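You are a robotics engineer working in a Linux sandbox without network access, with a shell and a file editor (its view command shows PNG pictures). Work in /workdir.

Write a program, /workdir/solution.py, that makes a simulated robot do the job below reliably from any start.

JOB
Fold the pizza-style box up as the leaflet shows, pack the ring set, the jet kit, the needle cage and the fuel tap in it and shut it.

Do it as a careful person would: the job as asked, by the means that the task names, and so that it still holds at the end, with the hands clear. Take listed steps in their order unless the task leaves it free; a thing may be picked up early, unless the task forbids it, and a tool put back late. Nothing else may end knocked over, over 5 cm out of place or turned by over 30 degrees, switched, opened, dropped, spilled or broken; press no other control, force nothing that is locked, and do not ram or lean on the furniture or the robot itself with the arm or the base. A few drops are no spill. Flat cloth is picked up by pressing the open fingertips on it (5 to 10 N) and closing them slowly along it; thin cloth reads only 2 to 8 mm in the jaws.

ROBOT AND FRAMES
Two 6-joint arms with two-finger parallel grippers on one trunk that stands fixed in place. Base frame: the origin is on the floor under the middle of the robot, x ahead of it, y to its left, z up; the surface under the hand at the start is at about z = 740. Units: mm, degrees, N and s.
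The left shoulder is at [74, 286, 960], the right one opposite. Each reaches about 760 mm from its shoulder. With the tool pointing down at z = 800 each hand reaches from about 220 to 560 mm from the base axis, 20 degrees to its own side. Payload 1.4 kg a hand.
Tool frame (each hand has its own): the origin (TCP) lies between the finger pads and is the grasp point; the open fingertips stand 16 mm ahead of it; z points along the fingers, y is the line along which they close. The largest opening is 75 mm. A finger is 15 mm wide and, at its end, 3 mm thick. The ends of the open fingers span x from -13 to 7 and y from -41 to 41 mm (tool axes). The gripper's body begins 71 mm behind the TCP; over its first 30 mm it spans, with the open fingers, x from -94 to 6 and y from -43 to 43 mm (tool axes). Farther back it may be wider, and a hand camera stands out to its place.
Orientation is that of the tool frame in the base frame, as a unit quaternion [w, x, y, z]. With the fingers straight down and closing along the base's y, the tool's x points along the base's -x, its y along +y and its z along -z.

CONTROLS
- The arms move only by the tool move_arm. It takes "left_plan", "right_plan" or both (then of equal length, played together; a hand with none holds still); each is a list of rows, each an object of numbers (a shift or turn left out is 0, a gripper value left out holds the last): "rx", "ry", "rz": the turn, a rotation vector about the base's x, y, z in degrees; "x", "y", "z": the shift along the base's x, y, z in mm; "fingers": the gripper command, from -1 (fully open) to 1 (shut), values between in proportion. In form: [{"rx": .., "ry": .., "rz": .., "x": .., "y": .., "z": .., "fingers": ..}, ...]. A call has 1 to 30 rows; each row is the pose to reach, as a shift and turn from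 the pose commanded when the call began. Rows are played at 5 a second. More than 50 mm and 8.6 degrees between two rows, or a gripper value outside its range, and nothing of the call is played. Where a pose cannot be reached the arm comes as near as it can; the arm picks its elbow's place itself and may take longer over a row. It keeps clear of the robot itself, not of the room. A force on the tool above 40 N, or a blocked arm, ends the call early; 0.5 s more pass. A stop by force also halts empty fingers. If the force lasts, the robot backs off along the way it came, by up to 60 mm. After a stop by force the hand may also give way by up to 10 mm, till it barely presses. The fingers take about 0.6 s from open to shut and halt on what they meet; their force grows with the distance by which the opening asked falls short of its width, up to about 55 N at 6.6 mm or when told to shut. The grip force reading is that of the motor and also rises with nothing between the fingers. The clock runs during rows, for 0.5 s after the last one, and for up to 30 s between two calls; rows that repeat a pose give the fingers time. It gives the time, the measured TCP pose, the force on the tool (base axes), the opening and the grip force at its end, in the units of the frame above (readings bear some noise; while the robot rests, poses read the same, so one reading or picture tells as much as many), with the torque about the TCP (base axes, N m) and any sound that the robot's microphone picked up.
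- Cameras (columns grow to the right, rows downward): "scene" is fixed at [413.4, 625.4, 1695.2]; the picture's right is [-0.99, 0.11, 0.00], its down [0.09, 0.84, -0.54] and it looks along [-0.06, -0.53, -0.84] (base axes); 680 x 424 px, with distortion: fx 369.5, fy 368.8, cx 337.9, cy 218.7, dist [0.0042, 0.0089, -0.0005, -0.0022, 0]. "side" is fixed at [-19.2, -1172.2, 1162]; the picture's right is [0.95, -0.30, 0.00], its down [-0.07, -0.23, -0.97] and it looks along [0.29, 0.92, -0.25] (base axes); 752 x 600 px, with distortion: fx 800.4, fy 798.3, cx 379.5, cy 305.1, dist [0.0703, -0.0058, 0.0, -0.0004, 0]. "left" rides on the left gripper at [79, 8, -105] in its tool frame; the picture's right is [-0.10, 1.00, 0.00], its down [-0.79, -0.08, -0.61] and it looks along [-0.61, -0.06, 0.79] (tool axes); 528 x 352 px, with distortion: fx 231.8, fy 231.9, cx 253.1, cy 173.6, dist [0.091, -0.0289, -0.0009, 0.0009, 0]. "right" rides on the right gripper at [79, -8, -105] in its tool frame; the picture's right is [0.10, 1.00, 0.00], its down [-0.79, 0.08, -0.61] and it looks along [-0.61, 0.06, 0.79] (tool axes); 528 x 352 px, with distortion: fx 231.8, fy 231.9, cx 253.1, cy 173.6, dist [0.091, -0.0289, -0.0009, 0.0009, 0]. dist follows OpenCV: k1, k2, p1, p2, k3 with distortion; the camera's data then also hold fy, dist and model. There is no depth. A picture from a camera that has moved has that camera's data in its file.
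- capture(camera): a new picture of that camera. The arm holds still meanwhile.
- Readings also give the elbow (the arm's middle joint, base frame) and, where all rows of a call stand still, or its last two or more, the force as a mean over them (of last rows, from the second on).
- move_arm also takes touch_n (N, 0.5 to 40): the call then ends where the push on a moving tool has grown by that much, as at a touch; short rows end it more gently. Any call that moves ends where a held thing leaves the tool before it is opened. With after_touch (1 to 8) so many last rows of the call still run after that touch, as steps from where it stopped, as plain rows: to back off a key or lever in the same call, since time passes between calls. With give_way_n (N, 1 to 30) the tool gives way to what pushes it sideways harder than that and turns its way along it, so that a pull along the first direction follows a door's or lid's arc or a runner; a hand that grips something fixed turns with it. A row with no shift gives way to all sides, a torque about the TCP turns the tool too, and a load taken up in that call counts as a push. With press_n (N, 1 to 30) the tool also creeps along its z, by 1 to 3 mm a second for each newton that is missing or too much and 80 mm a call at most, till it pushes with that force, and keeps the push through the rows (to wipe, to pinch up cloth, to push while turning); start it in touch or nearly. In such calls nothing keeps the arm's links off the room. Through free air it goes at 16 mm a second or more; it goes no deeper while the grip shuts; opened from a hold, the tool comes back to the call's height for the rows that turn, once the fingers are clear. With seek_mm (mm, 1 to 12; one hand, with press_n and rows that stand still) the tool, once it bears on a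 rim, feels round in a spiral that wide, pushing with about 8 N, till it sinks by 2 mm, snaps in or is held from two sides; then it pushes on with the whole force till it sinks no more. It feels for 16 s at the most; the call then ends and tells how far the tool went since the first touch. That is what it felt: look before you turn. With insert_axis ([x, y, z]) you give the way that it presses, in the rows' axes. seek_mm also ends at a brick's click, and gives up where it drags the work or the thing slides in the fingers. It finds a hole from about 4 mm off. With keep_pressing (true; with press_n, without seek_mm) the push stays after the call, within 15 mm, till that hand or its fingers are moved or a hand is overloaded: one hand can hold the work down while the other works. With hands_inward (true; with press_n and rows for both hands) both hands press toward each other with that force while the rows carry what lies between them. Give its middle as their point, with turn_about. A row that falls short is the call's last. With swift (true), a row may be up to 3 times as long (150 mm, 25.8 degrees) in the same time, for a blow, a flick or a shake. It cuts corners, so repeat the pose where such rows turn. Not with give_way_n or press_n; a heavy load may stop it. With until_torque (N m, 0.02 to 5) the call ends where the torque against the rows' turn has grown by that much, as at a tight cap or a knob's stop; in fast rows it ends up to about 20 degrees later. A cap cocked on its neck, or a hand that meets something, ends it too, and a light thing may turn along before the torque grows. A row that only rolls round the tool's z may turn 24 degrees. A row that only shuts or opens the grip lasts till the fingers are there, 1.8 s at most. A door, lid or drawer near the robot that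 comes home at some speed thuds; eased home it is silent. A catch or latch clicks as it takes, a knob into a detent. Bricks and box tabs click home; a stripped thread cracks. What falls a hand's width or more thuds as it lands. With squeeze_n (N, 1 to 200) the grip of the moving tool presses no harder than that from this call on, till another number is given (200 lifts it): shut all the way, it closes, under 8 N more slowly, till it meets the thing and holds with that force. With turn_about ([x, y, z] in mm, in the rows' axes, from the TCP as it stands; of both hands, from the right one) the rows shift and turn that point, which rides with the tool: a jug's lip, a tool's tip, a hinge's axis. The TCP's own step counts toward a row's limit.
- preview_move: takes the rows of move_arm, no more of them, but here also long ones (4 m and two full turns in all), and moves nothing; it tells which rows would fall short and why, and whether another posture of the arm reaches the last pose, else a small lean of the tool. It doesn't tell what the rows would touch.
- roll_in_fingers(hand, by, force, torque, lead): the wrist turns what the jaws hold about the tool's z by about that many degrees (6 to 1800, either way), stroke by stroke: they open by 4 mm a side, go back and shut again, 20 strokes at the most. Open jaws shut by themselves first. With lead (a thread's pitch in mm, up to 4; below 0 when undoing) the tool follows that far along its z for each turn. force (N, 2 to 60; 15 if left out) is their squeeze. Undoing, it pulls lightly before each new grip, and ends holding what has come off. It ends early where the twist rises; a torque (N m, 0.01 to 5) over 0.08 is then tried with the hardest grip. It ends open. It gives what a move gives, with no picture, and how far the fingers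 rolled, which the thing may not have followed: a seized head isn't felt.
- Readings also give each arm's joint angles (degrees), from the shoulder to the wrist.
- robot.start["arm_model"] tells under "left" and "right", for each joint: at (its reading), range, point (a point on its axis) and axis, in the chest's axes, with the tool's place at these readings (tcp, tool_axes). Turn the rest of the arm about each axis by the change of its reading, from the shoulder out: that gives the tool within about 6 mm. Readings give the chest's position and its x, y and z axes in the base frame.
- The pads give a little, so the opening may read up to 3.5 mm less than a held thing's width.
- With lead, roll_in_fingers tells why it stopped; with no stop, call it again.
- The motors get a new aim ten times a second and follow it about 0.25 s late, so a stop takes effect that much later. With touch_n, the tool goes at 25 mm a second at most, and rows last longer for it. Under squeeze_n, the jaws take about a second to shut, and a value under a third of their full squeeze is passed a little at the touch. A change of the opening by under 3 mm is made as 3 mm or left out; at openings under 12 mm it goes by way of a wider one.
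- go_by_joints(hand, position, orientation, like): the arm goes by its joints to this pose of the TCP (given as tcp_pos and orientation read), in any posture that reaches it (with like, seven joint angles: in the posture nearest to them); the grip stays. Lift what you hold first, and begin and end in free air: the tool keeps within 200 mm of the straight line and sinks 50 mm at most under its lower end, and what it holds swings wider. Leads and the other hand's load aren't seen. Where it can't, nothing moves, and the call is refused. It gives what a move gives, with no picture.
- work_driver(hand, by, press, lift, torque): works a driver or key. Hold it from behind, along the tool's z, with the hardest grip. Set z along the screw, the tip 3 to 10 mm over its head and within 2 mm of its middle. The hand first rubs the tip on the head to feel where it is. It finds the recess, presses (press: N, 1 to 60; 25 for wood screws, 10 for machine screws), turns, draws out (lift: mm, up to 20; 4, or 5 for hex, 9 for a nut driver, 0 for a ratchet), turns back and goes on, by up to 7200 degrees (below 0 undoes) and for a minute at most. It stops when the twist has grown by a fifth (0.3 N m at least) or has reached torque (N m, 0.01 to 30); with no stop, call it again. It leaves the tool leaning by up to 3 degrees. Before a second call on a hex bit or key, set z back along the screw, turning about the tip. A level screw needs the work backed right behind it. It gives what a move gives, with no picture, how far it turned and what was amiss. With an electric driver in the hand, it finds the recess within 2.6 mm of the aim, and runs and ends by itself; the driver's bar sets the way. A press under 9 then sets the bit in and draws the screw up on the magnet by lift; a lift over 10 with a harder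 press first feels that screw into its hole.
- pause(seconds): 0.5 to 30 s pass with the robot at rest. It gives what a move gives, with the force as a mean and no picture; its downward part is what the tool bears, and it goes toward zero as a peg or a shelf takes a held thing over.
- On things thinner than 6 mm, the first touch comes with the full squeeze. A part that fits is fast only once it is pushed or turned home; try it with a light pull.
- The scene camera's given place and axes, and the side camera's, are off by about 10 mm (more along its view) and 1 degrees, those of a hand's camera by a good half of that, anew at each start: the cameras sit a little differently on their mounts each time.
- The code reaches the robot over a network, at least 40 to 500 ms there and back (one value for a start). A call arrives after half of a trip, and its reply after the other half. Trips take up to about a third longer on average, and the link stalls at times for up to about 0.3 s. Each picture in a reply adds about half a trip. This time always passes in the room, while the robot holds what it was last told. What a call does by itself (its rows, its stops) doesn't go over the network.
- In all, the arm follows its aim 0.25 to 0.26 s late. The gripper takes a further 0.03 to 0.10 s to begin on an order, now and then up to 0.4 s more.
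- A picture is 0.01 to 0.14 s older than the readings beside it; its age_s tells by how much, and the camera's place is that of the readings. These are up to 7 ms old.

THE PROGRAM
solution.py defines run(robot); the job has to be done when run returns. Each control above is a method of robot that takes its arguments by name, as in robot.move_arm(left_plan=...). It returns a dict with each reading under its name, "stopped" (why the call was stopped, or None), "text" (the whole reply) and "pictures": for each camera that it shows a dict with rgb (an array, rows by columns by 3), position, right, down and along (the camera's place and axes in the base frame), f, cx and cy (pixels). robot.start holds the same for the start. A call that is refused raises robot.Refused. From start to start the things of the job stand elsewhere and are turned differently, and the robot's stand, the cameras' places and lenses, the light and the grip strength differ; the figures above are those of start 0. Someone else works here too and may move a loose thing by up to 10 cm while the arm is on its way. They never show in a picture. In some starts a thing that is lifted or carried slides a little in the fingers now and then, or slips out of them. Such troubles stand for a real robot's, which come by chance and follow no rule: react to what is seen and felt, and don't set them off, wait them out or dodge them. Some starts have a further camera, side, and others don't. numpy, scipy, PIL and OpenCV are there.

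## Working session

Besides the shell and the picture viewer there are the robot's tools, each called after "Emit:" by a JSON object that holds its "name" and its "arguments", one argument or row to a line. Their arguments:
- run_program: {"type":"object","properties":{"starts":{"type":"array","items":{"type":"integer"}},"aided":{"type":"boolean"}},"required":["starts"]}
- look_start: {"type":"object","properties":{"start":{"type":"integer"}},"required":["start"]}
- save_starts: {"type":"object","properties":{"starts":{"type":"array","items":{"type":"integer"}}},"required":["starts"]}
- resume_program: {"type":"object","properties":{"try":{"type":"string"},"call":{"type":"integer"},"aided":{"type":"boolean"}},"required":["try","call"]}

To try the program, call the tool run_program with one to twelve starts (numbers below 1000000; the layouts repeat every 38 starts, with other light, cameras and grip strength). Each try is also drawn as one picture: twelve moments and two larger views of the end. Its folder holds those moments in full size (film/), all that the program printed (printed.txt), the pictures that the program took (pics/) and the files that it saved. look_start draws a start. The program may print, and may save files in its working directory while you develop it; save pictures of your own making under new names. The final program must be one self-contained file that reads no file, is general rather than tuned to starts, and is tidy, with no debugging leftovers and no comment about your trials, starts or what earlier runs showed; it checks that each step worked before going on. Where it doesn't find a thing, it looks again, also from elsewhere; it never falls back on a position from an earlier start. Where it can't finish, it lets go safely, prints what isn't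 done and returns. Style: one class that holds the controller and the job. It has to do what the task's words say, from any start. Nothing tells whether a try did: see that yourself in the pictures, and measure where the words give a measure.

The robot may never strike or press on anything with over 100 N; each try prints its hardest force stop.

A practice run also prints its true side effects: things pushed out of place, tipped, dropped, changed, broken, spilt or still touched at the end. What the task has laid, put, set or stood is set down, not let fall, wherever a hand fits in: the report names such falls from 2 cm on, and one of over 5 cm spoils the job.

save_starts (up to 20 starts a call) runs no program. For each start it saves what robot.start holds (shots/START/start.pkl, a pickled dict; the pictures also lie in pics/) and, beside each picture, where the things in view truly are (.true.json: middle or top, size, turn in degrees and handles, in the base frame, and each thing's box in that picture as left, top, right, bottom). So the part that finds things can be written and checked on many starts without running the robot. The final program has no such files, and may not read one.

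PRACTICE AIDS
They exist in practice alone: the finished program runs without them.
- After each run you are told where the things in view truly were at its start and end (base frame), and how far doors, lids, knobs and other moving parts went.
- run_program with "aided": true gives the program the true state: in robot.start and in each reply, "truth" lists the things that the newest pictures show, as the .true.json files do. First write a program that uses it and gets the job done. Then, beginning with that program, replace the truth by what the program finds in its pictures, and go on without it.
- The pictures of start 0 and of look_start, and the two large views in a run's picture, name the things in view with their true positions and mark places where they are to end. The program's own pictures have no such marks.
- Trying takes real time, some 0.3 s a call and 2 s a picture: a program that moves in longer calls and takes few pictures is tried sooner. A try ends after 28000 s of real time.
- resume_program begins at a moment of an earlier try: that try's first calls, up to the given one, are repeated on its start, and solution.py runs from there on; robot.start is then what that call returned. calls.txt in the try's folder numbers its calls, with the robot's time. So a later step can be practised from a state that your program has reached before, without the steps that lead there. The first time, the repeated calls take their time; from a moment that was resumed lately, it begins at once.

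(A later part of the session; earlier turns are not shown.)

```bash
cd /workdir; ls; wc -l src/*; cat build.sh mkbatch.sh lg.sh ov.sh
```

```text
__pycache__
build.sh
core.py
dev.py
e1.py
ed.py
geo0.py
lg.sh
lib.py
mkbatch.sh
mont.py
ov.sh
pics
rect0.py
rect1.py
runs
shots
show.sh
sim.py
sol.py
solution.py
src
src_old1
start0
t_body.py
t_body2.py
t_body3.py
t_cal.py
t_d5.py
t_ear.py
t_edge.py
t_edge2.py
t_edge3.py
t_edge4.py
t_edge5.py
t_ekf.py
t_env.py
t_fing.py
t_fing2.py
t_fit.py
t_give.py
t_heel.py
t_id.py
t_id2.py
t_id3.py
t_id4.py
t_id5.py
t_it.py
t_lost.py
t_map.py
t_map2.py
t_p2.py
t_p3.py
t_part.py
t_part2.py
t_part3.py
t_pick.py
t_pick2.py
t_pose.py
t_prev.py
t_prev2.py
t_raw.py
t_reach.py
t_regain.py
t_srv.py
t_str.py
t_tab.py
t_worst.py
v
vis.py
x.py
   230 src/a_model.py
   221 src/b_vision.py
   287 src/c_control.py
   295 src/d_look.py
   346 src/e_fold.py
    18 src/f_consts.py
   136 src/g_front.py
   117 src/h_lid.py
   206 src/i_parts.py
    81 src/j_job.py
   166 src/old_e_fold.txt
    34 src/old_iron.txt
  2137 total
#!/bin/bash
cd /workdir/src; cat a_model.py f_consts.py b_vision.py c_control.py d_look.py e_fold.py $(ls g_*.py h_*.py i_*.py j_*.py 2>/dev/null) > ../sol.py
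#!/bin/bash
# one-file practice version: the program plus the logging wrapper
cd /workdir; ./build.sh
( sed '/^def run(robot):/,$d' sol.py; sed -e '/^from sol import/d' -e 's/^import sol,/import /' dev.py; echo 'def run(robot): Dev(robot).job()' ) > solution.py
python3 -c "import solution"
#!/bin/bash
# lg.sh dir pattern : compact log
grep -E "${2:-.}" /workdir/runs/$1/log.txt | sed -E 's/ a\[[^]]*\]//; s/\[.stopped in row ([0-9]+) \((right|left) hand\): (.{12}).*/STOP \1 \3/; s/ [0-9]+s / /' | cut -c1-${3:-140}
#!/bin/bash
for d in /workdir/runs/$1_*; do echo "${d##*start} $(grep -E '^(END|FAIL|CRASH)' $d/log.txt | tr '\n' ';' | cut -c1-120) L$(grep -c LOST $d/log.txt) GO$(grep -c '^GO' $d/log.txt) RO$(grep -c ' roll_over' $d/log.txt) SI$(grep -c '^sight' $d/log.txt) SH$(grep -c ' get_behind' $d/log.txt) $(grep 'MARK retire' $d/log.txt | grep -oE '(WT|BW|LID|FL)=[0-9]+' | tr '\n' ' ')"; done
```

```bash
cd /workdir; cat src/c_control.py
```

```text
# ---------------------------------------------------------------- the controller and the job

# What is estimated: the box's pose, each arm's joint and place errors, and the creases' angles.
BOX, PLACE = np.arange(6), np.array([0, 1, 5])
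ERRORS = {"left": np.arange(6, 15), "right": np.arange(15, 24)}
ANGLE = {name: 24 + i for i, name in enumerate(CREASES)}
DOUBT = np.r_[30, 30, 0.3, 0.05, 0.05, 8, np.tile([1.2, 1.5, 1.5, 2.5, 2.5, 2.5, 2, 2, 2], 2), np.full(len(CREASES), 0.2)]


class Unfinished(Exception):
    """A step of the job could not be done."""


class BoxPacker:
    def __init__(self, robot):
        self.robot, self.reply = robot, robot.start
        self.state, self.cov = np.zeros(len(DOUBT)), np.diag(DOUBT ** 2)
        self.state[:3] = 400, 100, TABLE
        self.mount = {h: (CAMERA_AXES[h], vec(79, 8 * SIDE[h], -105)) for h in HANDS}
        self.sent = {h: self.reading(h) for h in HANDS}     # the pose last commanded
        self.aim = {h: self.joints(h) for h in HANDS}       # the joint readings last aimed at
        self.way = {h: np.zeros(6) for h in HANDS}          # the way each joint last went
        self.load = {h: np.zeros(6) for h in HANDS}         # the push last asked for, and its place in the tool frame
        self.adrift = dict.fromkeys(HANDS, 0.0)             # the variance that a stop has left in the commanded joints
        self.holder = None                                  # the hand that holds the box still
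        self.stage, self.stations = None, {}                # the station that the box is at, and the stations that had to be shifted
        self.enough = dict.fromkeys(HANDS, 0.43)            # the share of edges that must fit in a hand's next look
        self.locked = False                                 # whether the front wall's tabs are home
        self.table = vec(150, -600)                         # the near edge and the right end of the table
        self.room = np.zeros((0, 2))                        # places well within the table's edges
        self.leaflet = np.zeros((0, 3))                     # points on the leaflet's face
        self.parts = {}                                     # where each part was last seen or set down
        self.blue = {}                                      # the table's hues in each camera

    # ------------------------------------------------------------ where things are

    def reading(self, hand):
        w, x, y, z = self.reply[hand + "_orientation"]
        return vec(*self.reply[hand + "_tcp_pos"]), Rotation.from_quat([x, y, z, w]).as_matrix()

    def joints(self, hand):
        return inverse(hand, *self.reading(hand))[0]

    def width(self, hand):
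        return self.reply[hand + "_width"]

    def box(self):
        return self.state[:3].copy(), rz(self.state[5]) @ ry(self.state[4]) @ rx(self.state[3])

    def angles(self):
        return {name: self.state[i] for name, i in ANGLE.items()}

    def arm(self, hand, q=None):
        """Like forward, but where the arm truly is when its joints read q."""
        error = self.state[ERRORS[hand]]
        p, R, places, axes = forward(hand, (self.joints(hand) - SLACK * self.way[hand] if q is None else q) + error[:6])
        return p + error[6:], R, places + error[6:], axes

    def pose(self, hand, q=None):
        """The tool's true pose in the box frame."""
        return self.in_box(*self.arm(hand, q)[:2])

    def in_box(self, p, R):
        """A pose of the base frame in the box frame."""
        origin, axes = self.box()
        return (p - origin) @ axes, axes.T @ R

    def solve(self, hand, p, R):
        """The joint readings for a true pose in the box frame, and their room."""
        (origin, axes), error = self.box(), self.state[ERRORS[hand]]
        q = inverse(hand, origin + axes @ p - error[6:], axes @ R)
        return q[0] - error[:6], q[1]

    def doubt(self, indices, spread):
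        self.cov[indices, indices] += np.square(spread)

    def expect(self, name, angle, spread):
        """Forgets what was known about a crease's angle."""
        i = ANGLE[name]
        self.state[i], self.cov[i], self.cov[:, i] = angle, 0, 0
        self.cov[i, i] = spread ** 2

    # ------------------------------------------------------------ moving

    def give(self, hand, q, load):
        """How far the joints yield to a push (box frame) at a place on the tool."""
        p, R, places, axes = forward(hand, q)
        return np.degrees(np.cross(axes, p + R @ load[3:] - places) @ (self.box()[1] @ load[:3]) / 1000 / STIFFNESS)

    def commands(self, hand, path, loads, rows):
        """The poses to command so that the soft joints, with their friction and the load, follow a path."""
        poses, last, way = [], self.joints(hand) - SLACK * self.way[hand], np.zeros(6)
        for i in range(rows):
            q, load = path[min(i, len(path) - 1)], loads[min(i, len(loads) - 1)]
            moves = abs(q - last) > 0.05
            way, last = np.where(moves, np.sign(q - last), way), np.where(moves, q, last)
            places, give = forward(hand, q)[2], self.give(hand, q, load)
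            burden = 0.022 * np.linalg.norm((places[3] + places[4] - 2 * places[1])[:2]) / 2 - give[1]
            command = q + SAG + (FRICTION + SLACK + vec(0, 0.1, 0, 0, 0, 0) * abs(burden)) * way + give
            poses.append(forward(hand, np.clip(command, LIMITS[:, 0] + 0.5, LIMITS[:, 1] - 0.5))[:2])
        self.aim[hand], self.load[hand], self.way[hand] = q, load, np.where(way != 0, way, self.way[hand])
        return poses

    def play(self, paths, widths={}, loads={}, rest=1, free=False, **options):
        """Plays paths of joint readings with their openings and loads; False if the robot cut them short."""
        rows, start = max(map(len, paths.values())) + rest, {h: self.joints(h) for h in paths}
        poses = {h: [self.sent[h]] + self.commands(h, path, np.atleast_2d(loads.get(h, self.load[h])), rows)
                 for h, path in paths.items()}
        steps = []
        for i in range(rows):
            moves = {h: (*P[i], P[i + 1][0] - P[i][0], turn_of(P[i + 1][1] @ P[i][1].T)) for h, P in poses.items()}
            n = 1 + int(max(max(np.linalg.norm(shift) / 49, np.linalg.norm(rot) / 8.5) for _, _, shift, rot in moves.values()))
            steps += [(i, {h: (p + shift * k / n, turn(rot * k / n) @ R) for h, (p, R, shift, rot) in moves.items()})
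                      for k in range(1, n + 1)]
        whole = True
        while steps and whole:
            part, steps, plans = steps[:30], steps[30:], {}
            before = dict(self.sent)
            for h in paths:
                (p0, R0), plans[h + "_plan"] = self.sent[h], []
                for i, step in part:
                    row = dict(zip(("x", "y", "z", "rx", "ry", "rz"), np.r_[step[h][0] - p0, turn_of(step[h][1] @ R0.T)].tolist()))
                    if widths.get(h) is not None:
                        row["fingers"] = float(np.clip(1 - 2 * np.take(widths[h], i, mode="clip") / OPEN, -1, 1))
                    plans[h + "_plan"].append(row)
                self.sent[h] = part[-1][1][h]
            self.reply = self.robot.move_arm(**plans, **options)
            self.locked = self.locked or "click" in self.reply["text"]
            short = re.search(r"out of reach.*?row (\d+).*?short by ([\d.]+)", self.reply["text"])
            whole = not (self.reply["stopped"] or short)
            if self.reply["stopped"]:
                self.resume(*HANDS)
            elif short:
                for h in paths:
                    (p, R), (p1, _) = ([before[h]] + [step[h] for _, step in part])[int(short[1]) - 1:][:2]
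                    self.resume(h)
                    self.sent[h] = p + (p1 - p) * max(0, 1 - float(short[2]) / (np.linalg.norm(p1 - p) + 0.1)), R
        for h in paths:
            moved = np.minimum(abs(self.joints(h) - start[h]), 30)
            self.doubt(ERRORS[h][:6], np.sqrt(0.003 * moved + 0.0001 * moved ** 2) + np.minimum(moved, 0.3) * vec(2, 2, 2, 4, 4, 4) / 10)
            if free and rest and np.linalg.norm(self.sent[h][0] - self.reading(h)[0]) > 45:
                self.resume(h)
                whole = False
            if free and whole and rest and self.adrift[h] > 0.01:
                gain = self.adrift[h] / (self.adrift[h] + 0.05 + 0.1 * (moved.max() > 12))
                short = (self.aim[h] + SLACK * self.way[h] - self.joints(h)) * (moved > 0.1)
                self.sent[h] = forward(h, inverse(h, *self.sent[h])[0] - gain * short)[:2]
                self.adrift[h] *= 1 - gain
        return whole

    def follow(self, hand, poses, width=None, load=None, **options):
        """Moves one hand through poses in the box frame."""
        return self.play({hand: [self.nearest(hand, *pose) for pose in poses]}, {hand: width},
                         {} if load is None else {hand: load}, **options)

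    def grip(self, hand, width, squeeze=200):
        """Moves the fingers alone and returns their opening."""
        self.reply = self.robot.move_arm(**{hand + "_plan": [{"fingers": 1 - 2 * width / OPEN}]}, squeeze_n=squeeze)
        if self.reply["stopped"]:
            self.resume(*HANDS)
        return self.width(hand)

    def resume(self, *hands):
        """Takes up the measured poses as the commanded ones, as the robot does after a stop."""
        for h in hands:
            self.sent[h], self.aim[h], self.adrift[h], self.load[h] = self.reading(h), self.joints(h), 4.0, np.zeros(6)

    def steer(self, hand, poses, widths, loads, ends):
        """Like follow, but in parts that end at these rows; each part makes up for the lag that the last one left."""
        offset = np.zeros(3)
        for a, b in zip((0, *ends), (*ends, len(poses))):
            self.follow(hand, [(p + offset, R) for p, R in poses[a:b]], widths[a:b], loads[a:b])
            offset = np.clip(offset + 0.7 * (poses[b - 1][0] - self.pose(hand)[0]), -10, 10)

    def line(self, start, end, step=30):
        (p0, R0), (p, R) = start, end
        rot = turn_of(R @ R0.T)
        n = 1 + int(max(np.linalg.norm(p - p0), 5 * np.linalg.norm(rot)) / step)
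        return [(p0 + (p - p0) * k / n, turn(rot * k / n) @ R0) for k in range(1, n + 1)]

    def go(self, hand, p, R, width=None, load=None, step=30, **options):
        return self.follow(hand, self.line(self.pose(hand, self.aim[hand]), (p, R), step), width, load, **options)

    def insist(self, hand, pose, width=None):
        """Goes to a pose with no load, taking the move up again where the robot stops it."""
        return any(self.go(hand, *pose, width, np.zeros(6), free=True) for _ in range(4))

    def nearest(self, hand, p, R):
        """Joint readings that put the tool at p, leaning it outward from R as far as that needs."""
        q, room = self.solve(hand, p, R)
        if room > 0:
            return q
        level = self.box()[1].T @ forward(hand, q)[3][1]
        tries = [self.solve(hand, p, turn(-level * lean) @ R) for lean in range(0, 61, 4)]
        return next((q for q, room in tries if room > 2), max(tries, key=lambda t: t[1])[0])

    # ------------------------------------------------------------ keeping clear

    def obstacles(self, angles={}, touched=()):
        """The raised panels, with these angles changed, and the parts: axes, shifts, bounds, rim points, and which may be touched."""
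        blocks = []
        for i, (R, shift) in enumerate(zip(*frames({**self.angles(), **angles}))):
            rim = RIMS[i] @ R.T + shift
            if rim[:, 2].max() > 6:
                blocks.append((R, shift, LOW[i], HIGH[i], NAMES[i] in touched, rim))
        for name, place in self.parts.items():
            if name not in touched:
                (shift, R), corner = self.in_box(vec(*place[:2], TABLE), rz(place[2])), vec(*PARTS[name][0]) * (0.5, 0.5, 1)
                rim = np.array(list(product((-1, -0.5, 0, 0.5, 1), (-1, 0, 1), (1,)))) * corner @ R.T + shift
                blocks.append((R, shift, corner * (-1, -1, 0), corner, False, rim))
        *columns, rims = zip(*blocks, (np.eye(3), np.zeros(3), LOW[0] - 99 * UP, HIGH[0] - 99 * UP, False, -99 * UP[None]))
        return (*map(np.array, columns), np.vstack(rims), np.repeat(columns[-1], [len(rim) for rim in rims]))

    def clearance(self, hand, q, width, obstacles):
        """The room round a hand to the table, the box and what stands near; the fingers' ends need less."""
        p, R = self.pose(hand, q)
        axes, shifts, low, high, touched, rims, rim_touched = obstacles
        own = hand_points(width)
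        points, rims = own @ R.T + p, (rims - p) @ R
        room = (points[8:, 2] + np.interp(own[8:, 2], (-20, 10), (0, 12))).min()
        gaps = box_distance((points - shifts[:, None]) @ axes, low[:, None], high[:, None])
        for gap, z, touch in ((gaps, own[:, 2], touched[:, None]), (hand_distance(rims, width) - CARD / 2, rims[:, 2], rim_touched)):
            room = min(room, (gap + np.where(touch, np.interp(z, (-45, -15), (3, 25)), np.interp(z, (-30, 10), (-4, 0)))).min())
        centres, radii = balls(hand, q)
        return min(room, body_gap(hand, q, width), (cdist(self.leaflet, centres) - radii).min(initial=99) - 10)

    def rate(self, hand, poses, widths, obstacles, press=0):
        """How well a hand can take these poses: the least of its margins, counted up to what is ample, and its joints."""
        path, worst = [], 12
        for pose in poses:
            q, room = self.solve(hand, *pose)
            path.append(q)
            worst = min(worst, room * 1.5 - 3)
            if worst <= 0:
                return worst, path
        for i, q in enumerate(path):
            width = np.take(widths, i, mode="clip")
            worst = worst > 0 and min(worst, self.clearance(hand, q, width, obstacles[min(i, len(obstacles) - 1)]))
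            if press and worst > 0:
                worst = min(worst, body_gap(hand, q + self.give(hand, q, vec(0, 0, -press, 0, 0, TIP)), width))
        return worst, path

    def route(self, hand, goal, height):
        """Joint path up to a height, across and down to the goal."""
        ends = []
        for q in (self.aim[hand], goal):
            p, R = self.pose(hand, q)
            n = int(np.ceil(max(0, height - p[2]) / 35))
            ends.append([q] + [self.nearest(hand, p + UP * (height - p[2]) * k / n, R) for k in range(1, n + 1)])
        a, b = ends[0][-1], ends[1][-1]
        (p0, R0), (p1, R1) = forward(hand, a)[:2], forward(hand, b)[:2]
        n = 1 + int(max(np.linalg.norm(p1 - p0) / 42, np.linalg.norm(turn_of(R1 @ R0.T)) / 7.5, abs(b - a).max() / 8))
        across = list(np.linspace(a, b, n + 1)[1:])
        return ends[0][1:] + across + ends[1][-2::-1], across[:-1]

    def park(self, hand):
        pose = self.in_box(vec(300, 400 * SIDE[hand], TABLE + 190), ry(-15) @ DOWN)
        self.travel(hand, self.nearest(hand, *pose), rest=0, alone=True)

    def make_room(self, hand, path):
        """Parks the other hand if it is near this hand's path."""
        other = OTHER[hand]
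        if min(gap_between(balls(hand, q), balls(other, self.aim[other])) for q in path) < 70:
            self.let_go()
            self.park(other)

    def travel(self, hand, goal, width=None, rest=2, alone=False, later=()):
        """Brings a hand to these joint readings over everything in the way, first parking the other hand if it is near."""
        if self.holder == hand:
            self.holder = None
        opening = self.width(hand) if width is None else width
        near = np.linalg.norm(self.pose(hand, goal)[0] - self.pose(hand)[0]) < 80 and abs(goal - self.aim[hand]).max() < 30
        best, obstacles = None, self.obstacles()
        for height in (0,) * bool(near) + (85, 120, 170, 230, 290):
            path, across = self.route(hand, goal, height)
            room = min([25] + [self.clearance(hand, q, max(opening, self.width(hand)), obstacles) for q in across])
            if best is None or room > best[0]:
                best = room, path
            if room > 10:
                break
        path = best[1]
        if not alone and self.holder is None:
            self.make_room(hand, [*path, *later])
        widths = None if width is None else [self.width(hand)] * min(2, len(path) - 1) + [width]
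        return self.play({hand: path}, {hand: widths}, {hand: np.zeros(6)}, rest=rest, free=True)
```

```bash
cd /workdir; cat src/g_front.py src/j_job.py
```

```text
    def fork(self, flip, lean, along, s, z, tilt, width):
        """The pose whose leading fingertip stands s before the front wall's crease and z over it, with the other finger behind it."""
        middle, axis, out, up = crease("front wall", {})
        closing, pointing = flip * (up * sin(tilt) - out * cos(tilt)), -out * sin(tilt) - up * cos(tilt)
        R = np.c_[np.cross(closing, pointing), closing, pointing] @ ry(lean)
        tip = fingertip(R, pointing) * (1, 0, 1) + (0, flip * width / 2, 0)
        return (middle + axis * along + out * s + up * z - R @ tip, R), tip

    def lip(self, reach):
        """How far before the front wall's crease and how high a place on the inner wall lies."""
        wall, top, inner = np.cumsum([self.angles()[name] for name in FRONT[:3]])
        return sum(length * vec(cos(a), sin(a)) for length, a in ((49, wall), (6.8, top), (reach, inner)))

    def fork_stroke(self, steps, picks, alongs, walls=()):
        """Chooses how the right hand takes a stroke's steps and has the left hold the box; gives the grip, poses, openings and loads."""
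        def pose(grip, steeper, s, z, tilt, width, *_):
            return self.fork(*grip, s, z, min(tilt, 52 - steeper), width)

        def ways():
            obstacles, strokes = [self.obstacles({"front wall": wall, "inner wall": inner}, FRONT) for _, wall, inner in picks], []
            for flip, lean, along, steeper in product((-1, 1), (-15, 0, 15), alongs, (0, 8)):
                grip, picked = (flip, lean, flip * along), [steps[i] for i, *_ in picks]
                score, path = self.rate("right", [pose(grip, steeper, *step)[0] for step in picked], [step[3] for step in picked], obstacles)
                heel, room = self.solve("right", *self.fork(flip, HEEL_LEAN, flip * along, -9, 16, 0, 10)[0]) if walls else (path[0], 10)
                if min(score, room) > 0:
                    cost = abs(lean) / 3 + abs(along - alongs[0]) / 10 + steeper
                    strokes.append((min(score, 8) + min(room, 10) - cost, path + [heel], (grip, steeper)))
            return self.teams("right", strokes, obstacles[-1:], walls)

        hold, plan = self.within_reach(ways, "reach the front wall with both hands")
        poses, tips = zip(*(pose(*plan, *step) for step in steps))
        p, R = poses[0][0] - poses[0][1][:, 2] * 25, poses[0][1]
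        if hold() and self.approach("right", p + UP * 60 * (p[2] < 45), R, steps[0][3]):
            if p[2] < 45:
                self.go("right", p, R, step=20, free=True)
            return plan[0], poses, [step[3] for step in steps], [np.r_[0, step[4:], tip] for step, tip in zip(steps, tips)]

    def fold_front(self, goes=8):
        """Raises the front wall, lays its flaps over the ears and presses them down till their tabs click."""
        for go in range(goes + 1):
            if self.locked:
                return
            if go == goes:
                raise Unfinished("lock the front wall")
            if self.angles()["front wall"] < 38:
                for ear in ("right front ear", "left front ear"):
                    self.turn_ear(ear, 68, 104)
                if self.lip(45)[1] < 16:
                    self.fold_flat("wall top", 28, "front")
                self.slide("front", 1.5)
                self.raise_front()
            else:
                self.slide("front", 2.5)
                self.roll_over()

    def raise_front(self):
        """Wedges the shut fingers under the front wall's flaps and on under the wall, and pushes it upright."""
        edge = max(self.lip(48)[0], 62)
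        steps = [(s, 5.5, 52, 0, 0, 0) for s in (edge + 14, edge + 3, (edge + 56) / 2)] + [(58, 7, 52, 0, 1.5, 0.5)]
        steps += [(r * cos(a) + 2 * sin(a), r * sin(a), 52, 0, f * sin(a + 25), f * cos(a + 25)) for r, a, f in (
            (52, 15, 2), (47, 28, 2.5), (44, 42, 3), (42, 56, 3), (41, 69, 3.5), (40, 81, 4), (40, 91, 4.5))]
        stroke = self.fork_stroke(steps, ((0, 0, 25), (5, 35, 30), (-1, 90, 30)), (0, 25, -25, 50, -50))
        if stroke:
            grip, poses, widths, loads = stroke
            self.steer("right", poses, widths, loads, (1, 4, 7, 9))
            back = [self.fork(*grip, s, z, 48, 0)[0] for s, z in ((16, 37), (30, 30), (48, 26), (75, 36), (95, 60), (90, 90))]
            self.follow("right", back, load=np.zeros(6), free=True)
            self.doubt(PLACE, (4, 4, 1.5))
            for name, angle, spread in (("front wall", 46, 10), ("wall top", 3, 3), ("inner wall", max(25, self.angles()["inner wall"]), 8)):
                self.expect(name, angle, spread)
            for name in SIDES + FRONT[3:]:
                self.expect(name, self.angles()[name] - 3 * (name in SIDES), 5)
            self.look("right", [{"front wall": a} for a in (0, 15, 30)])

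    def roll_over(self):
        """Rolls the flaps over the ears with one finger while the other holds the front wall against the upright side."""
        s, z = self.lip(32)
        steps = [(max(s, 25) + 22, z, 52, 44, 0, 0), (max(s, 15), z, 52, 44, 1, 0), (max(s, 15) / 2 - 3, (z + 74) / 2, 52, 44, 2, 0),
                 (-10, 75, 52, 44, 3, -1), (-25, 74, 52, 44, 4, -2), (-29, 62, 40, 40, 2, -4), (-29, 48, 25, 34, 0.5, -5),
                 (-26, 34, 10, 29, -0.5, -6), (-22, 20, 0, 25, 0, -6)]
        picks = (0, 50, 30), (4, 90, 60), (-1, 90, 150)
        if self.angles()["front wall"] > 75:
            steps, picks = [(-22, z, 0, 30, 0, 0) for z in np.linspace(45, 20, 9)], picks[-1:]
        stroke = self.fork_stroke(steps, picks, (56, 48, 62), SIDES[:1])
        if not stroke:
            return
        hand, (grip, poses, widths, loads) = "right", stroke
        self.steer(hand, poses[:6], widths[:6], loads[:6], (2, 4, 5))
        for extra in (0, 0, 0, 1, 2, 3, 4, 5, 6, 7):
            harder = [load - np.r_[UP * extra, 0, 0, 0] for load in loads[6:7] + loads[6:]]
            whole = self.follow(hand, poses[6:7] + poses[6:], widths[6:7] + widths[6:], harder, rest=2)
            whole = whole or any(self.follow(hand, poses[-1:] * 2, widths[-1], loads[-1], rest=2) for _ in range(3))
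            if self.pose(hand)[0][2] < (59 if whole else 63) and self.seat_front(hand, grip, poses[-1]):
                break
            self.go(hand, *poses[5], widths[5], np.zeros(6), rest=2)
        p, R = self.fork(*grip, -10 if self.locked else -22, 22, 0, 30)[0]
        self.insist(hand, (vec(*p[:2], max(p[2], self.pose(hand)[0][2])), R), 34 if self.locked else 68)
        self.insist(hand, (p + UP * 70, R))
        self.doubt(PLACE, (4, 4, 1.5))
        for name, angles in (("front wall", (53, 89.5)), ("wall top", (12, 88)), ("inner wall", (65, 91.5)), ("left front ear", (86, 90)),
                             ("right front ear", (80, 90)), ("left side", (90 if self.holder else 80, 89)), ("right side", (78, 89))):
            self.expect(name, angles[self.locked], 0.7 if self.locked else 8)
        caught = dict(zip(FRONT + SIDES, (90, 71, 108, 90, 90, 88, 88)))
        self.look(hand, [] if self.locked else [caught] + [dict(zip(FRONT, angles)) for angles in ((60, 40, 75), (48, 5, 40), (88, 20, 120))])

    def seat_front(self, hand, grip, start):
        """Presses the doubled wall down with the gripper's body while the fingers knead it, till its tabs click.

        False if the wall turns out not to be between the fingers."""
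        end = self.fork(grip[0], HEEL_LEAN, grip[2], -9, 16, -2, 10)[0]
        self.follow(hand, self.line(start, (end[0] + UP * 10, end[1]), 30), [24, 21, 18, 16], np.zeros(6), free=True)
        self.follow(hand, [end] * 3, 16, np.zeros(6))
        if self.pose(hand)[0][2] > 55:
            return False
        for force, width in ((10, 16), (10, 14), (17, 14)):
            self.bear(hand, end, force, width)
        self.let_go()
        self.bear(hand, end, 27, 11)
        for force in (27, 27, 29, 29, 29):
            home = self.locked
            self.bear(hand, end, force, 6)
            self.bear(hand, end, force, 11)
            if home:
                break
        self.follow(hand, [end] * 4, 30, [np.r_[-UP * f, HEEL] for f in (20, 15, 7, 0)])
        return True

    def bear(self, hand, pose, force, width):
        """Leans the gripper's body on the front wall, harder in small steps, and then sets the fingers."""
        for _ in range(6):
            now = -self.load[hand][2]
            forces = now + min(force - now, 7) * vec(0.4, 0.8, 1)
            self.follow(hand, [pose] * 3, width if now > force - 7.1 else None, [np.r_[-UP * f, HEEL] for f in forces], rest=2)
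            if -self.load[hand][2] > force - 0.1:
                return

    # ------------------------------------------------------------ the job

    def fold_sides(self):
        sides = list(SIDES[::1 if self.state[0] > 385 else -1])
        try:
            self.fold_flat(sides[0], 76, "front")
        except Unfinished:
            sides.reverse()
            self.fold_flat(sides[0], 76, "front")
        for side in sides[::-1]:
            self.fold_flat(side, 76, "front")

    def turn_front_ears(self):
        self.slide("front")
        for ear in ("right front ear", "left front ear"):
            self.turn_ear(ear, 71, 100)

    def turn_back_ears(self):
        for ear, slack in (("right back ear", 1), ("left back ear", 1.5)):
            self.slide(ear, slack)
            self.turn_ear(ear, 86, 100)

    def fold_wings(self):
        for name, goal in (("lid flap", 80), ("left lid wing", 90), ("right lid wing", 90)):
            self.fold_flat(name, goal, "back")

    def lift_lid(self):
        self.slide("lid")
        for low in (65, 65, 45, 35, 35):
            wall, lid = self.angles()["back wall"], self.angles()["lid"]
            if wall + lid < 10:
                self.raise_lid()
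            else:
                self.stand_lid(low)
                if self.angles()["back wall"] > 24:
                    return
        raise Unfinished("stand the back wall and the lid up")

    def pack_parts(self):
        for name in PARTS:
            self.pack(name)

    def retire(self):
        """Lets go of the card and takes both hands well clear."""
        self.let_go()
        for hand in HANDS:
            if 1.2 < self.width(hand) < 10:
                self.grip(hand, 30)
            self.park(hand)

    def attempt(self, *actions):
        """Does these actions and tells whether they came to their end."""
        try:
            for action in actions:
                action()
            return True
        except Exception as trouble:
            print("Could not", trouble if isinstance(trouble, Unfinished) else f"go on: {trouble!r}")
            return False

    def steps(self):
        return {"find the blank and the parts": self.survey, "make room for the blank": self.clear_way,
                "fold the sides up": self.fold_sides, "turn the front ears in": self.turn_front_ears,
                "fold and lock the front wall": self.fold_front, "turn the back ears in": self.turn_back_ears,
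                "fold the lid's wings and flap": self.fold_wings, "raise the back wall and the lid": self.lift_lid,
                "pack the parts": self.pack_parts, "shut the box": self.shut}

    def work(self):
        """Takes the steps in their order; one that fails is taken once more after a new look at the box."""
        left = self.steps()
        for words, step in self.steps().items():
            if not (self.attempt(step) or self.attempt(self.search, step)):
                break
            del left[words]
        self.attempt(self.retire)
        print("Not done: " + "; ".join(left) + "." if left else "The box is folded, packed and shut.")


def run(robot):
    BoxPacker(robot).work()
```

```bash
cd /workdir; cat dev.py; grep -n -i "click" runs/079_start70/log.txt | head; ls runs/079_start70 | head -20; sed -n 178,186p runs/079_start70/calls.txt | cut -c1-300
```

```text
from sol import *
import sol,pickle,time,json,inspect,copy
np.set_printoptions(precision=1,suppress=True,linewidth=200)
SH={'left side':'LS','right side':'RS','left front ear':'LFE','right front ear':'RFE','left back ear':'LBE','right back ear':'RBE','front wall':'FW','wall top':'WT','inner wall':'IW','back wall':'BW','lid':'LID','left lid wing':'LW','right lid wing':'RW','lid flap':'FL'}
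def log(*a):
    with open('log.txt','a') as f: print(' '.join(' '.join(map(str,a)).split()).replace('[ ','['),file=f)
class Spy:
    def __init__(s,r): s.r=r; s.n=0; s.start=r.start; s.Refused=r.Refused; s.truth={}; s.take(r.start)
    def take(s,rep):
        s.now={t['name']:t for t in rep.get('truth',[])}; s.truth.update(s.now); return rep
    def __getattr__(s,k):
        def f(**kw):
            s.n+=1; return s.take(getattr(s.r,k)(**kw))
        return f
def outline(s,name,pic,sc=2):
    im=cv2.resize(pic['rgb'],None,fx=sc,fy=sc,interpolation=cv2.INTER_CUBIC); R,c,_=s.camera(name); A,S=s.panels()
    for P,Rp,t in zip(OUTLINES,A,S):
        Q=np.vstack([np.linspace(a,b,max(2,int(np.linalg.norm(a-b)/2))) for a,b in zip(P,np.roll(P,-1,0))])
        X=np.c_[Q,np.full(len(Q),3.*(((c-t)@Rp)[2]>1.5))]@Rp.T+t; vis=cast(A,S,c,X)[1]>.985
        for u in project(pic,X[vis&(((X-c)@R)[:,2]>20)],R,c).clip(-999,2000): cv2.circle(im,tuple(int(v) for v in ((u+.5)*sc-.5)*16),8,(255,0,0),-1,cv2.LINE_AA,4)
    return im[...,::-1]
def caller(): return next((f.function for f in inspect.stack(0)[2:] if f.function not in('follow','go','play','steer','look','fit','approach','gauge')),'')
def slim(r): return {k:v for k,v in r.items() if k not in('pictures','truth')}
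class Dev(BoxPacker):
    aid=False
    def __init__(s,robot):
        super().__init__(Spy(robot)); s.old={}; log('start',time.strftime('%H:%M:%S'))
    def tang(s,t=None):
        t=s.robot.truth if t is None else t; return {k:t['pizza-style box '+k]['now'] for k in SH if 'pizza-style box '+k in t}
    def tbox(s):
        b=s.robot.truth.get('pizza-style box'); return b and vec(*b['centre'][:2],b['yaw'])
    def usetruth(s):
        s.state[PLACE]=s.tbox(); s.cov[PLACE]=0; s.cov[:,PLACE]=0; s.cov[PLACE,PLACE]=.5
        for k,v in s.tang(s.robot.now).items(): s.expect(k,v,.5)
    def status(s):
        b=s.robot.truth.get('pizza-style box'); t=s.tang(); ch={k:v for k,v in t.items() if abs(v-s.old.get(k,0))>1.4}; s.old.update(ch); out='|'
        if b and abs(s.tbox()-s.old.get('box',0)).max()>1.5: s.old['box']=s.tbox(); out+=f" {b['centre'][0]:.0f} {b['centre'][1]:.0f} {b['yaw']:.0f}"
        if b and b['tilt']: out+=' t%d'%b['tilt']
        for k in PARTS:
            if k in s.robot.now:
                v=vec(*s.robot.now[k]['centre'],s.robot.now[k]['yaw'],s.robot.now[k]['tilt'])
                if k in s.old and abs(v-s.old[k]).max()>2.5: out+=f' {k[:4]}{v.round()}'.replace('. ',' ').replace('.]',']')
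                if k not in s.old or abs(v-s.old[k]).max()>2.5: s.old[k]=v
        return out+' '+' '.join(f'{SH[k]}={v:.0f}' for k,v in ch.items())
    def play(s,paths,*a,**k):
        tag=caller(); ok=super().play(paths,*a,**k); L=s.reply; msg=f"{s.robot.n} {L['t']:.0f}s {tag}"; B=s.box()[1]
        for h in paths:
            p,R=s.pose(h); g,G=s.pose(h,s.aim[h]); msg+=f" {h[0]}:{p.round()} e{(p-g).round()} a{turn_of(R@G.T).round()} F{(vec(*L[h+'_force'])@B).round()} w{L[h+'_width']:.0f}/{L[h+'_finger_force']:.0f} D{np.linalg.norm(s.sent[h][0]-s.reading(h)[0]):.0f}".replace('. ',' ').replace('.]',']').replace('-0 ','0 ').replace('-0]','0]')
        extra=[l[:130] for l in L['text'].split('\n') if not l.startswith(('t:','left_','right_','chest','left joints allow','head pan','right joints allow','stops so far'))]
        log(msg,s.status(),extra or ''); return ok
    def note(s,*a): log('  ',*a)
    def capture(s,name):
        pic=super().capture(name); s.shot=s.robot.n
        if name in HANDS: pickle.dump(dict(name=name,tag=caller(),pic=pic,me=s.dump(),reply=slim(s.reply),box=s.tbox(),ang=s.tang(s.robot.now),truth=s.robot.now,known=s.robot.truth),open(f'look{s.robot.n:03d}.pkl','wb'))
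        return pic
    def locate(s,name,pic,*a,**k):
        if s.aid: s.usetruth()
        before=s.pose(name)[0]; r=super().locate(name,pic,*a,**k); t=s.tang(s.robot.now); be=None if s.tbox() is None else s.state[PLACE]-s.tbox()
        log(s.robot.n,' look',name[0],f'{s.fitted:.2f}','' if r else 'LOST','d',(s.pose(name)[0]-before).round(),*(['boxerr',be.round()] if be is not None and abs(be/(5,5,1.5)).max()>1 else []),*[f'{SH[k]}~{s.angles()[k]:.0f}({v:.0f})' for k,v in t.items() if abs(v-s.angles()[k])>3.5],s.status())
        cv2.imwrite(f'look{s.robot.n:03d}.jpg',outline(s,name,pic,1.5)); return r
    def choose(s,options,what):
        o=super().choose(options,what)
        if what not in('see the box','find a place for the box'): log('  choose',what,len(options),round(max(x[0] for x in options),1),*[np.round(x[0]) if isinstance(x,tuple) and np.ndim(x[0])==1 else x[:3] if isinstance(x,tuple) else round(x) if isinstance(x,float) else x for x in [*o,*getattr(o[0],'args',[])[1:2]] if isinstance(x,(str,float,int,tuple))])
        return o
    def dump(s): return copy.deepcopy({k:v for k,v in s.__dict__.items() if k not in('robot','reply')})
    def mark(s,name):
        pickle.dump((s.dump(),s.robot.n,s.robot.truth,slim(s.reply)),open(f'{name}.pkl','wb')); log('MARK',name,'call',s.robot.n,f"{s.reply['t']:.0f}s",time.strftime('%H:%M:%S'),s.tbox(),*[f'{SH[k]}={v:.0f}' for k,v in s.tang().items() if abs(v)>2])
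    def load_me(s,d):
        s.__dict__.update(copy.deepcopy(d))
        if len(s.state)==50: k=np.r_[0:24,36:50]; s.state=s.state[k]; s.cov=s.cov[np.ix_(k,k)]; s.leaflet=np.zeros((0,3))
    def restore(s,f):
        d,s.robot.n,t,s.reply=pickle.load(open('/workdir/runs/'+f+'.pkl','rb')); s.load_me(d); s.robot.truth={**t,**s.robot.truth}
    def relook(s,f):
        d=pickle.load(open('/workdir/runs/'+f+'.pkl','rb')); s.load_me(d['me']); s.reply=d['reply']; s.robot.n=int(f[-3:]); s.robot.truth={**d['truth'],**s.robot.truth}; s.robot.now=d['truth']; s.locate(d['name'],d['pic'])
    def snap(s,*cams):
        for c in cams:
            pic=s.capture(c); keep=s.state.copy(),s.cov.copy(); s.usetruth(); cv2.imwrite(f'look{s.robot.n:03d}.jpg',outline(s,c,pic,1.5) if c in HANDS else pic['rgb'][...,::-1]); s.state,s.cov=keep
    def attempt(s,*actions):
        import traceback
        try:
            for f in actions: f()
            s.mark(f.__name__); s.ok=getattr(s,'ok',[])+[f.__name__]; return True
        except Unfinished as e: log('FAIL',f.__name__,e)
        except Exception: log('CRASH',traceback.format_exc())
        return False
    def job(s,first=None,last=None):
        on=first is None
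        for f in s.steps().values():
            on=on or f.__name__==first
            if on and not (s.attempt(f) or s.attempt(s.search,f)): log('END FAIL',f.__name__); s.attempt(s.retire); return
            if f.__name__==last: return log('END ok')
        s.attempt(s.retire); log('END ok')
calls.txt
clear_way.pkl
film
film.png
fold_sides.pkl
log.txt
look002.pkl
look003.pkl
look005.pkl
look006.pkl
look008.pkl
look017.pkl
look019.pkl
look029.pkl
look031.pkl
look040.pkl
look042.pkl
look051.pkl
look053.jpg
look053.pkl
178 413.3 s move_arm
179 415.0 s move_arm
180 415.9 s move_arm
181 417.5 s move_arm
182 418.7 s move_arm
183 420.4 s move_arm
184 422.1 s move_arm
185 423.8 s move_arm
186 425.5 s move_arm
```

```bash
cd /workdir; ./lg.sh 079_start70 . 230 | awk '$1>=168 && $1<=205'; echo; grep -h -i -E "click|sound|heard" runs/079_*/log.txt | sed -E 's/ a\[[^]]*\]//' | cut -c1-220 | head -20; grep -n "def let_go" -A22 src/e_fold.py
```

```text
168 roll_over r:[-54 -79 67] e[2 3 29] F[0 -3 24] w26/3 D44 | RS=81 RFE=91 IW=101
169 roll_over r:[-55 -91 62] e[0 -3 -1] F[-6 0 2] w40/2 D3 | RS=79 RFE=87 FW=80 WT=7 IW=92
170 roll_over r:[-53 -80 63] e[1 -1 0] F[1 -2 0] w22/37 D0 | RS=82 RFE=90 FW=90 WT=12 IW=113 STOP 10 the held thi
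171 <genexpr> r:[-53 -79 58] e[2 3 20] F[1 -2 22] w26/5 D41 | WT=17
172 seat_front r:[-50 -83 60] e[4 4 15] F[-6 -2 7] w17/14 D4 | RS=86 WT=28 IW=120
173 seat_front r:[-57 -84 43] e[1 -1 0] F[2 0 1] w16/5 D0 | RS=87 WT=43 IW=123 STOP 4 the held thi
174 bear r:[-57 -84 42] e[-3 3 8] F[-3 1 14] w16/5 D35 |
175 bear r:[-56 -84 42] e[-3 3 8] F[-8 1 18] w16/4 D42 |
176 bear r:[-57 -85 44] e[0 1 0] F[1 -1 2] w14/0 D0 | WT=50 IW=121 STOP 3 the held thi
177 bear r:[-57 -86 43] e[-4 2 8] F[-1 1 16] w14/0 D38 |
178 bear r:[-57 -85 42] e[-4 2 7] F[4 3 19] w14/1 D45 |
179 bear r:[-57 -86 40] e[-3 1 6] F[-5 1 26] w14/2 D61 | WT=58 IW=113
180 let_go l:[-78 63 56] e[0 0 1] F[1 -3 1] w2/32 D1 | WT=62 IW=110
182 let_go l:[-74 55 101] e[4 -8 6] F[-1 0 -3] w33/0 D6 | 376 -51 10 LS=89 RS=89 WT=82 IW=99
183 bear r:[-61 -88 33] e[-7 -1 -1] F[-5 1 30] w14/0 D72 | WT=90 IW=91
184 bear r:[-61 -87 33] e[-8 0 -2] F[-4 1 31] w11/1 D74 |
185 bear r:[-61 -87 33] e[-7 0 -2] F[-2 1 31] w10/30 D75 |
186 bear r:[-61 -88 32] e[-7 -1 -2] F[0 3 31] w11/2 D74 | t1 WT=92 IW=88
187 bear r:[-60 -87 32] e[-6 0 -2] F[-6 1 31] w10/30 D72 |
188 bear r:[-61 -89 32] e[-7 -2 -2] F[4 3 32] w11/1 D77 | t1 BW=-2
189 bear r:[-61 -88 32] e[-7 -1 -3] F[-2 1 32] w10/30 D77 | BW=-0
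190 bear r:[-60 -88 32] e[-7 -1 -3] F[-7 1 33] w12/0 D77 | t1 WT=94 IW=86 BW=-2
191 bear r:[-61 -88 32] e[-7 -1 -3] F[5 3 32] w10/32 D79 | t1
192 bear r:[-60 -88 32] e[-7 -1 -3] F[-3 1 33] w12/0 D77 | t1
193 bear r:[-60 -88 32] e[-7 -1 -3] F[-9 -1 33] w10/30 D77 | t1
194 bear r:[-60 -89 32] e[-7 -2 -3] F[-3 1 33] w12/0 D77 | t2
195 seat_front r:[-50 -88 36] e[4 -1 1] F[2 0 -3] w30/0 D13 | 378 -47 12 WT=92 BW=0
196 <genexpr> r:[-54 -85 38] e[1 -1 -2] F[7 2 -2] w68/0 D6 |
197 <genexpr> r:[-54 -82 112] e[1 3 2] F[0 -2 -3] w68/0 D12 |
198 look r 0.78 d [-6. -2. -5.] boxerr [6. 2. -0.] WT~72(92) IW~112(87) |
199 travel r:[-152 -338 192] e[3 -7 2] F[4 -3 2] w68/0 D7 |
200 travel l:[-90 57 91] e[-1 -1 0] F[4 -5 -1] w33/0 D6 |
201 look l 0.75 d [-6. -14. -4.] boxerr [9. 16. -0.] RS~94(90) WT~70(92) IW~114(87) |
202 take_wall l:[-84 59 56] e[3 1 -1] F[-2 6 2] w33/0 D9 |
204 hold_wall l:[-73 58 54] e[9 0 -2] F[-4 4 8] w2/33 D41 | 391 -48 12 LS=92
205 travel r:[-50 -85 87] e[-3 0 -1] F[-7 -2 0] w30/0 D11 |

176 374s bear r:[-57 -88 30] e[-3 -1 -5] F[-3 1 29] w12/0 D67 | RS=89 WT=90 IW=90 ['heard: click, click']
195 426s bear r:[-59 -88 30] e[-5 -1 -4] F[-3 0 30] w12/0 D69 | 368 -49 11 LS=89 WT=90 IW=90 ['heard: click, click']
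214 466s bear r:[-53 -86 29] e[1 1 -5] F[6 2 31] w11/0 D75 | LS=90 RS=90 WT=93 IW=88 ['heard: click, click']
187 395s bear r:[-43 -87 25] e[3 0 -10] F[-3 1 28] w12/0 D77 | WT=90 IW=90 ['heard: click, click']
196 407s bear r:[-61 -86 28] e[-8 1 -6] F[2 3 30] w12/1 D73 | t1 LS=89 WT=90 IW=90 BW=-2 ['heard: click, click']
228 472s bear r:[-48 -86 38] e[-1 1 0] F[2 1 5] w11/0 D0 | LS=89 WT=91 IW=89 ['heard: click, click', 'stopped in row 5 (right hand): the arm was blocked (hand on something outside); the commanded pose is now the measured
202 420s bear r:[-52 -88 27] e[-7 -1 -8] F[-2 1 28] w12/1 D68 | t1 WT=87 IW=93 ['heard: click, click']
191 453s bear r:[-62 -88 26] e[-8 -1 -8] F[3 2 30] w11/2 D74 | t1 RS=89 WT=91 IW=90 ['heard: click, click']
184 408s bear r:[-55 -87 27] e[-2 0 -7] F[-1 -2 32] w11/0 D70 | LS=89 WT=90 IW=90 ['heard: click, click']
199 444s bear r:[-58 -87 28] e[-5 0 -6] F[3 2 34] w11/0 D76 | RS=89 WT=91 IW=89 ['heard: click, click']
104:    def let_go(self):
105-        """Lifts the hand that holds the box still."""
106-        if self.holder:
107-            hand, self.holder = self.holder, None
108-            p, R = self.pose(hand, self.aim[hand])
109-            if 1.2 < self.width(hand) < 20:
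110-                self.follow(hand, [(p, R)], load=np.zeros(6), rest=0)
111-                self.grip(hand, 32)
112-                if not self.locked:
113-                    self.expect("left side", 78, 5)
114-            self.follow(hand, [(p + UP * z, R) for z in (0, 25, 40)], load=np.zeros(6), rest=0)
115-
116-    def edge_grip(self, name, flip, lean, along, a, tilt, depth=12, angles={}):
117-        """The pose that holds a wall standing at this angle by its faces, with the tool tilted inward over its crease."""
118-        middle, axis, out, up = crease(name, angles)
119-        pointing = out * sin(tilt) - up * cos(tilt)
120-        closing = flip * np.cross(axis, pointing)
121-        R = np.c_[np.cross(closing, pointing), closing, pointing] @ ry(lean)
122-        tip = fingertip(R, pointing) * (1, 0, 1)
123-        return middle + axis * along + (out * cos(a) + up * sin(a)) * (STRADDLE.get(name, (0, 49))[1] - depth) - R @ tip, R
124-
125-    def ear_grip(self, name, flip, wall, a, lean=0):
126-        """The pose that holds an ear by its faces, for this angle of its wall and of the ear."""
```

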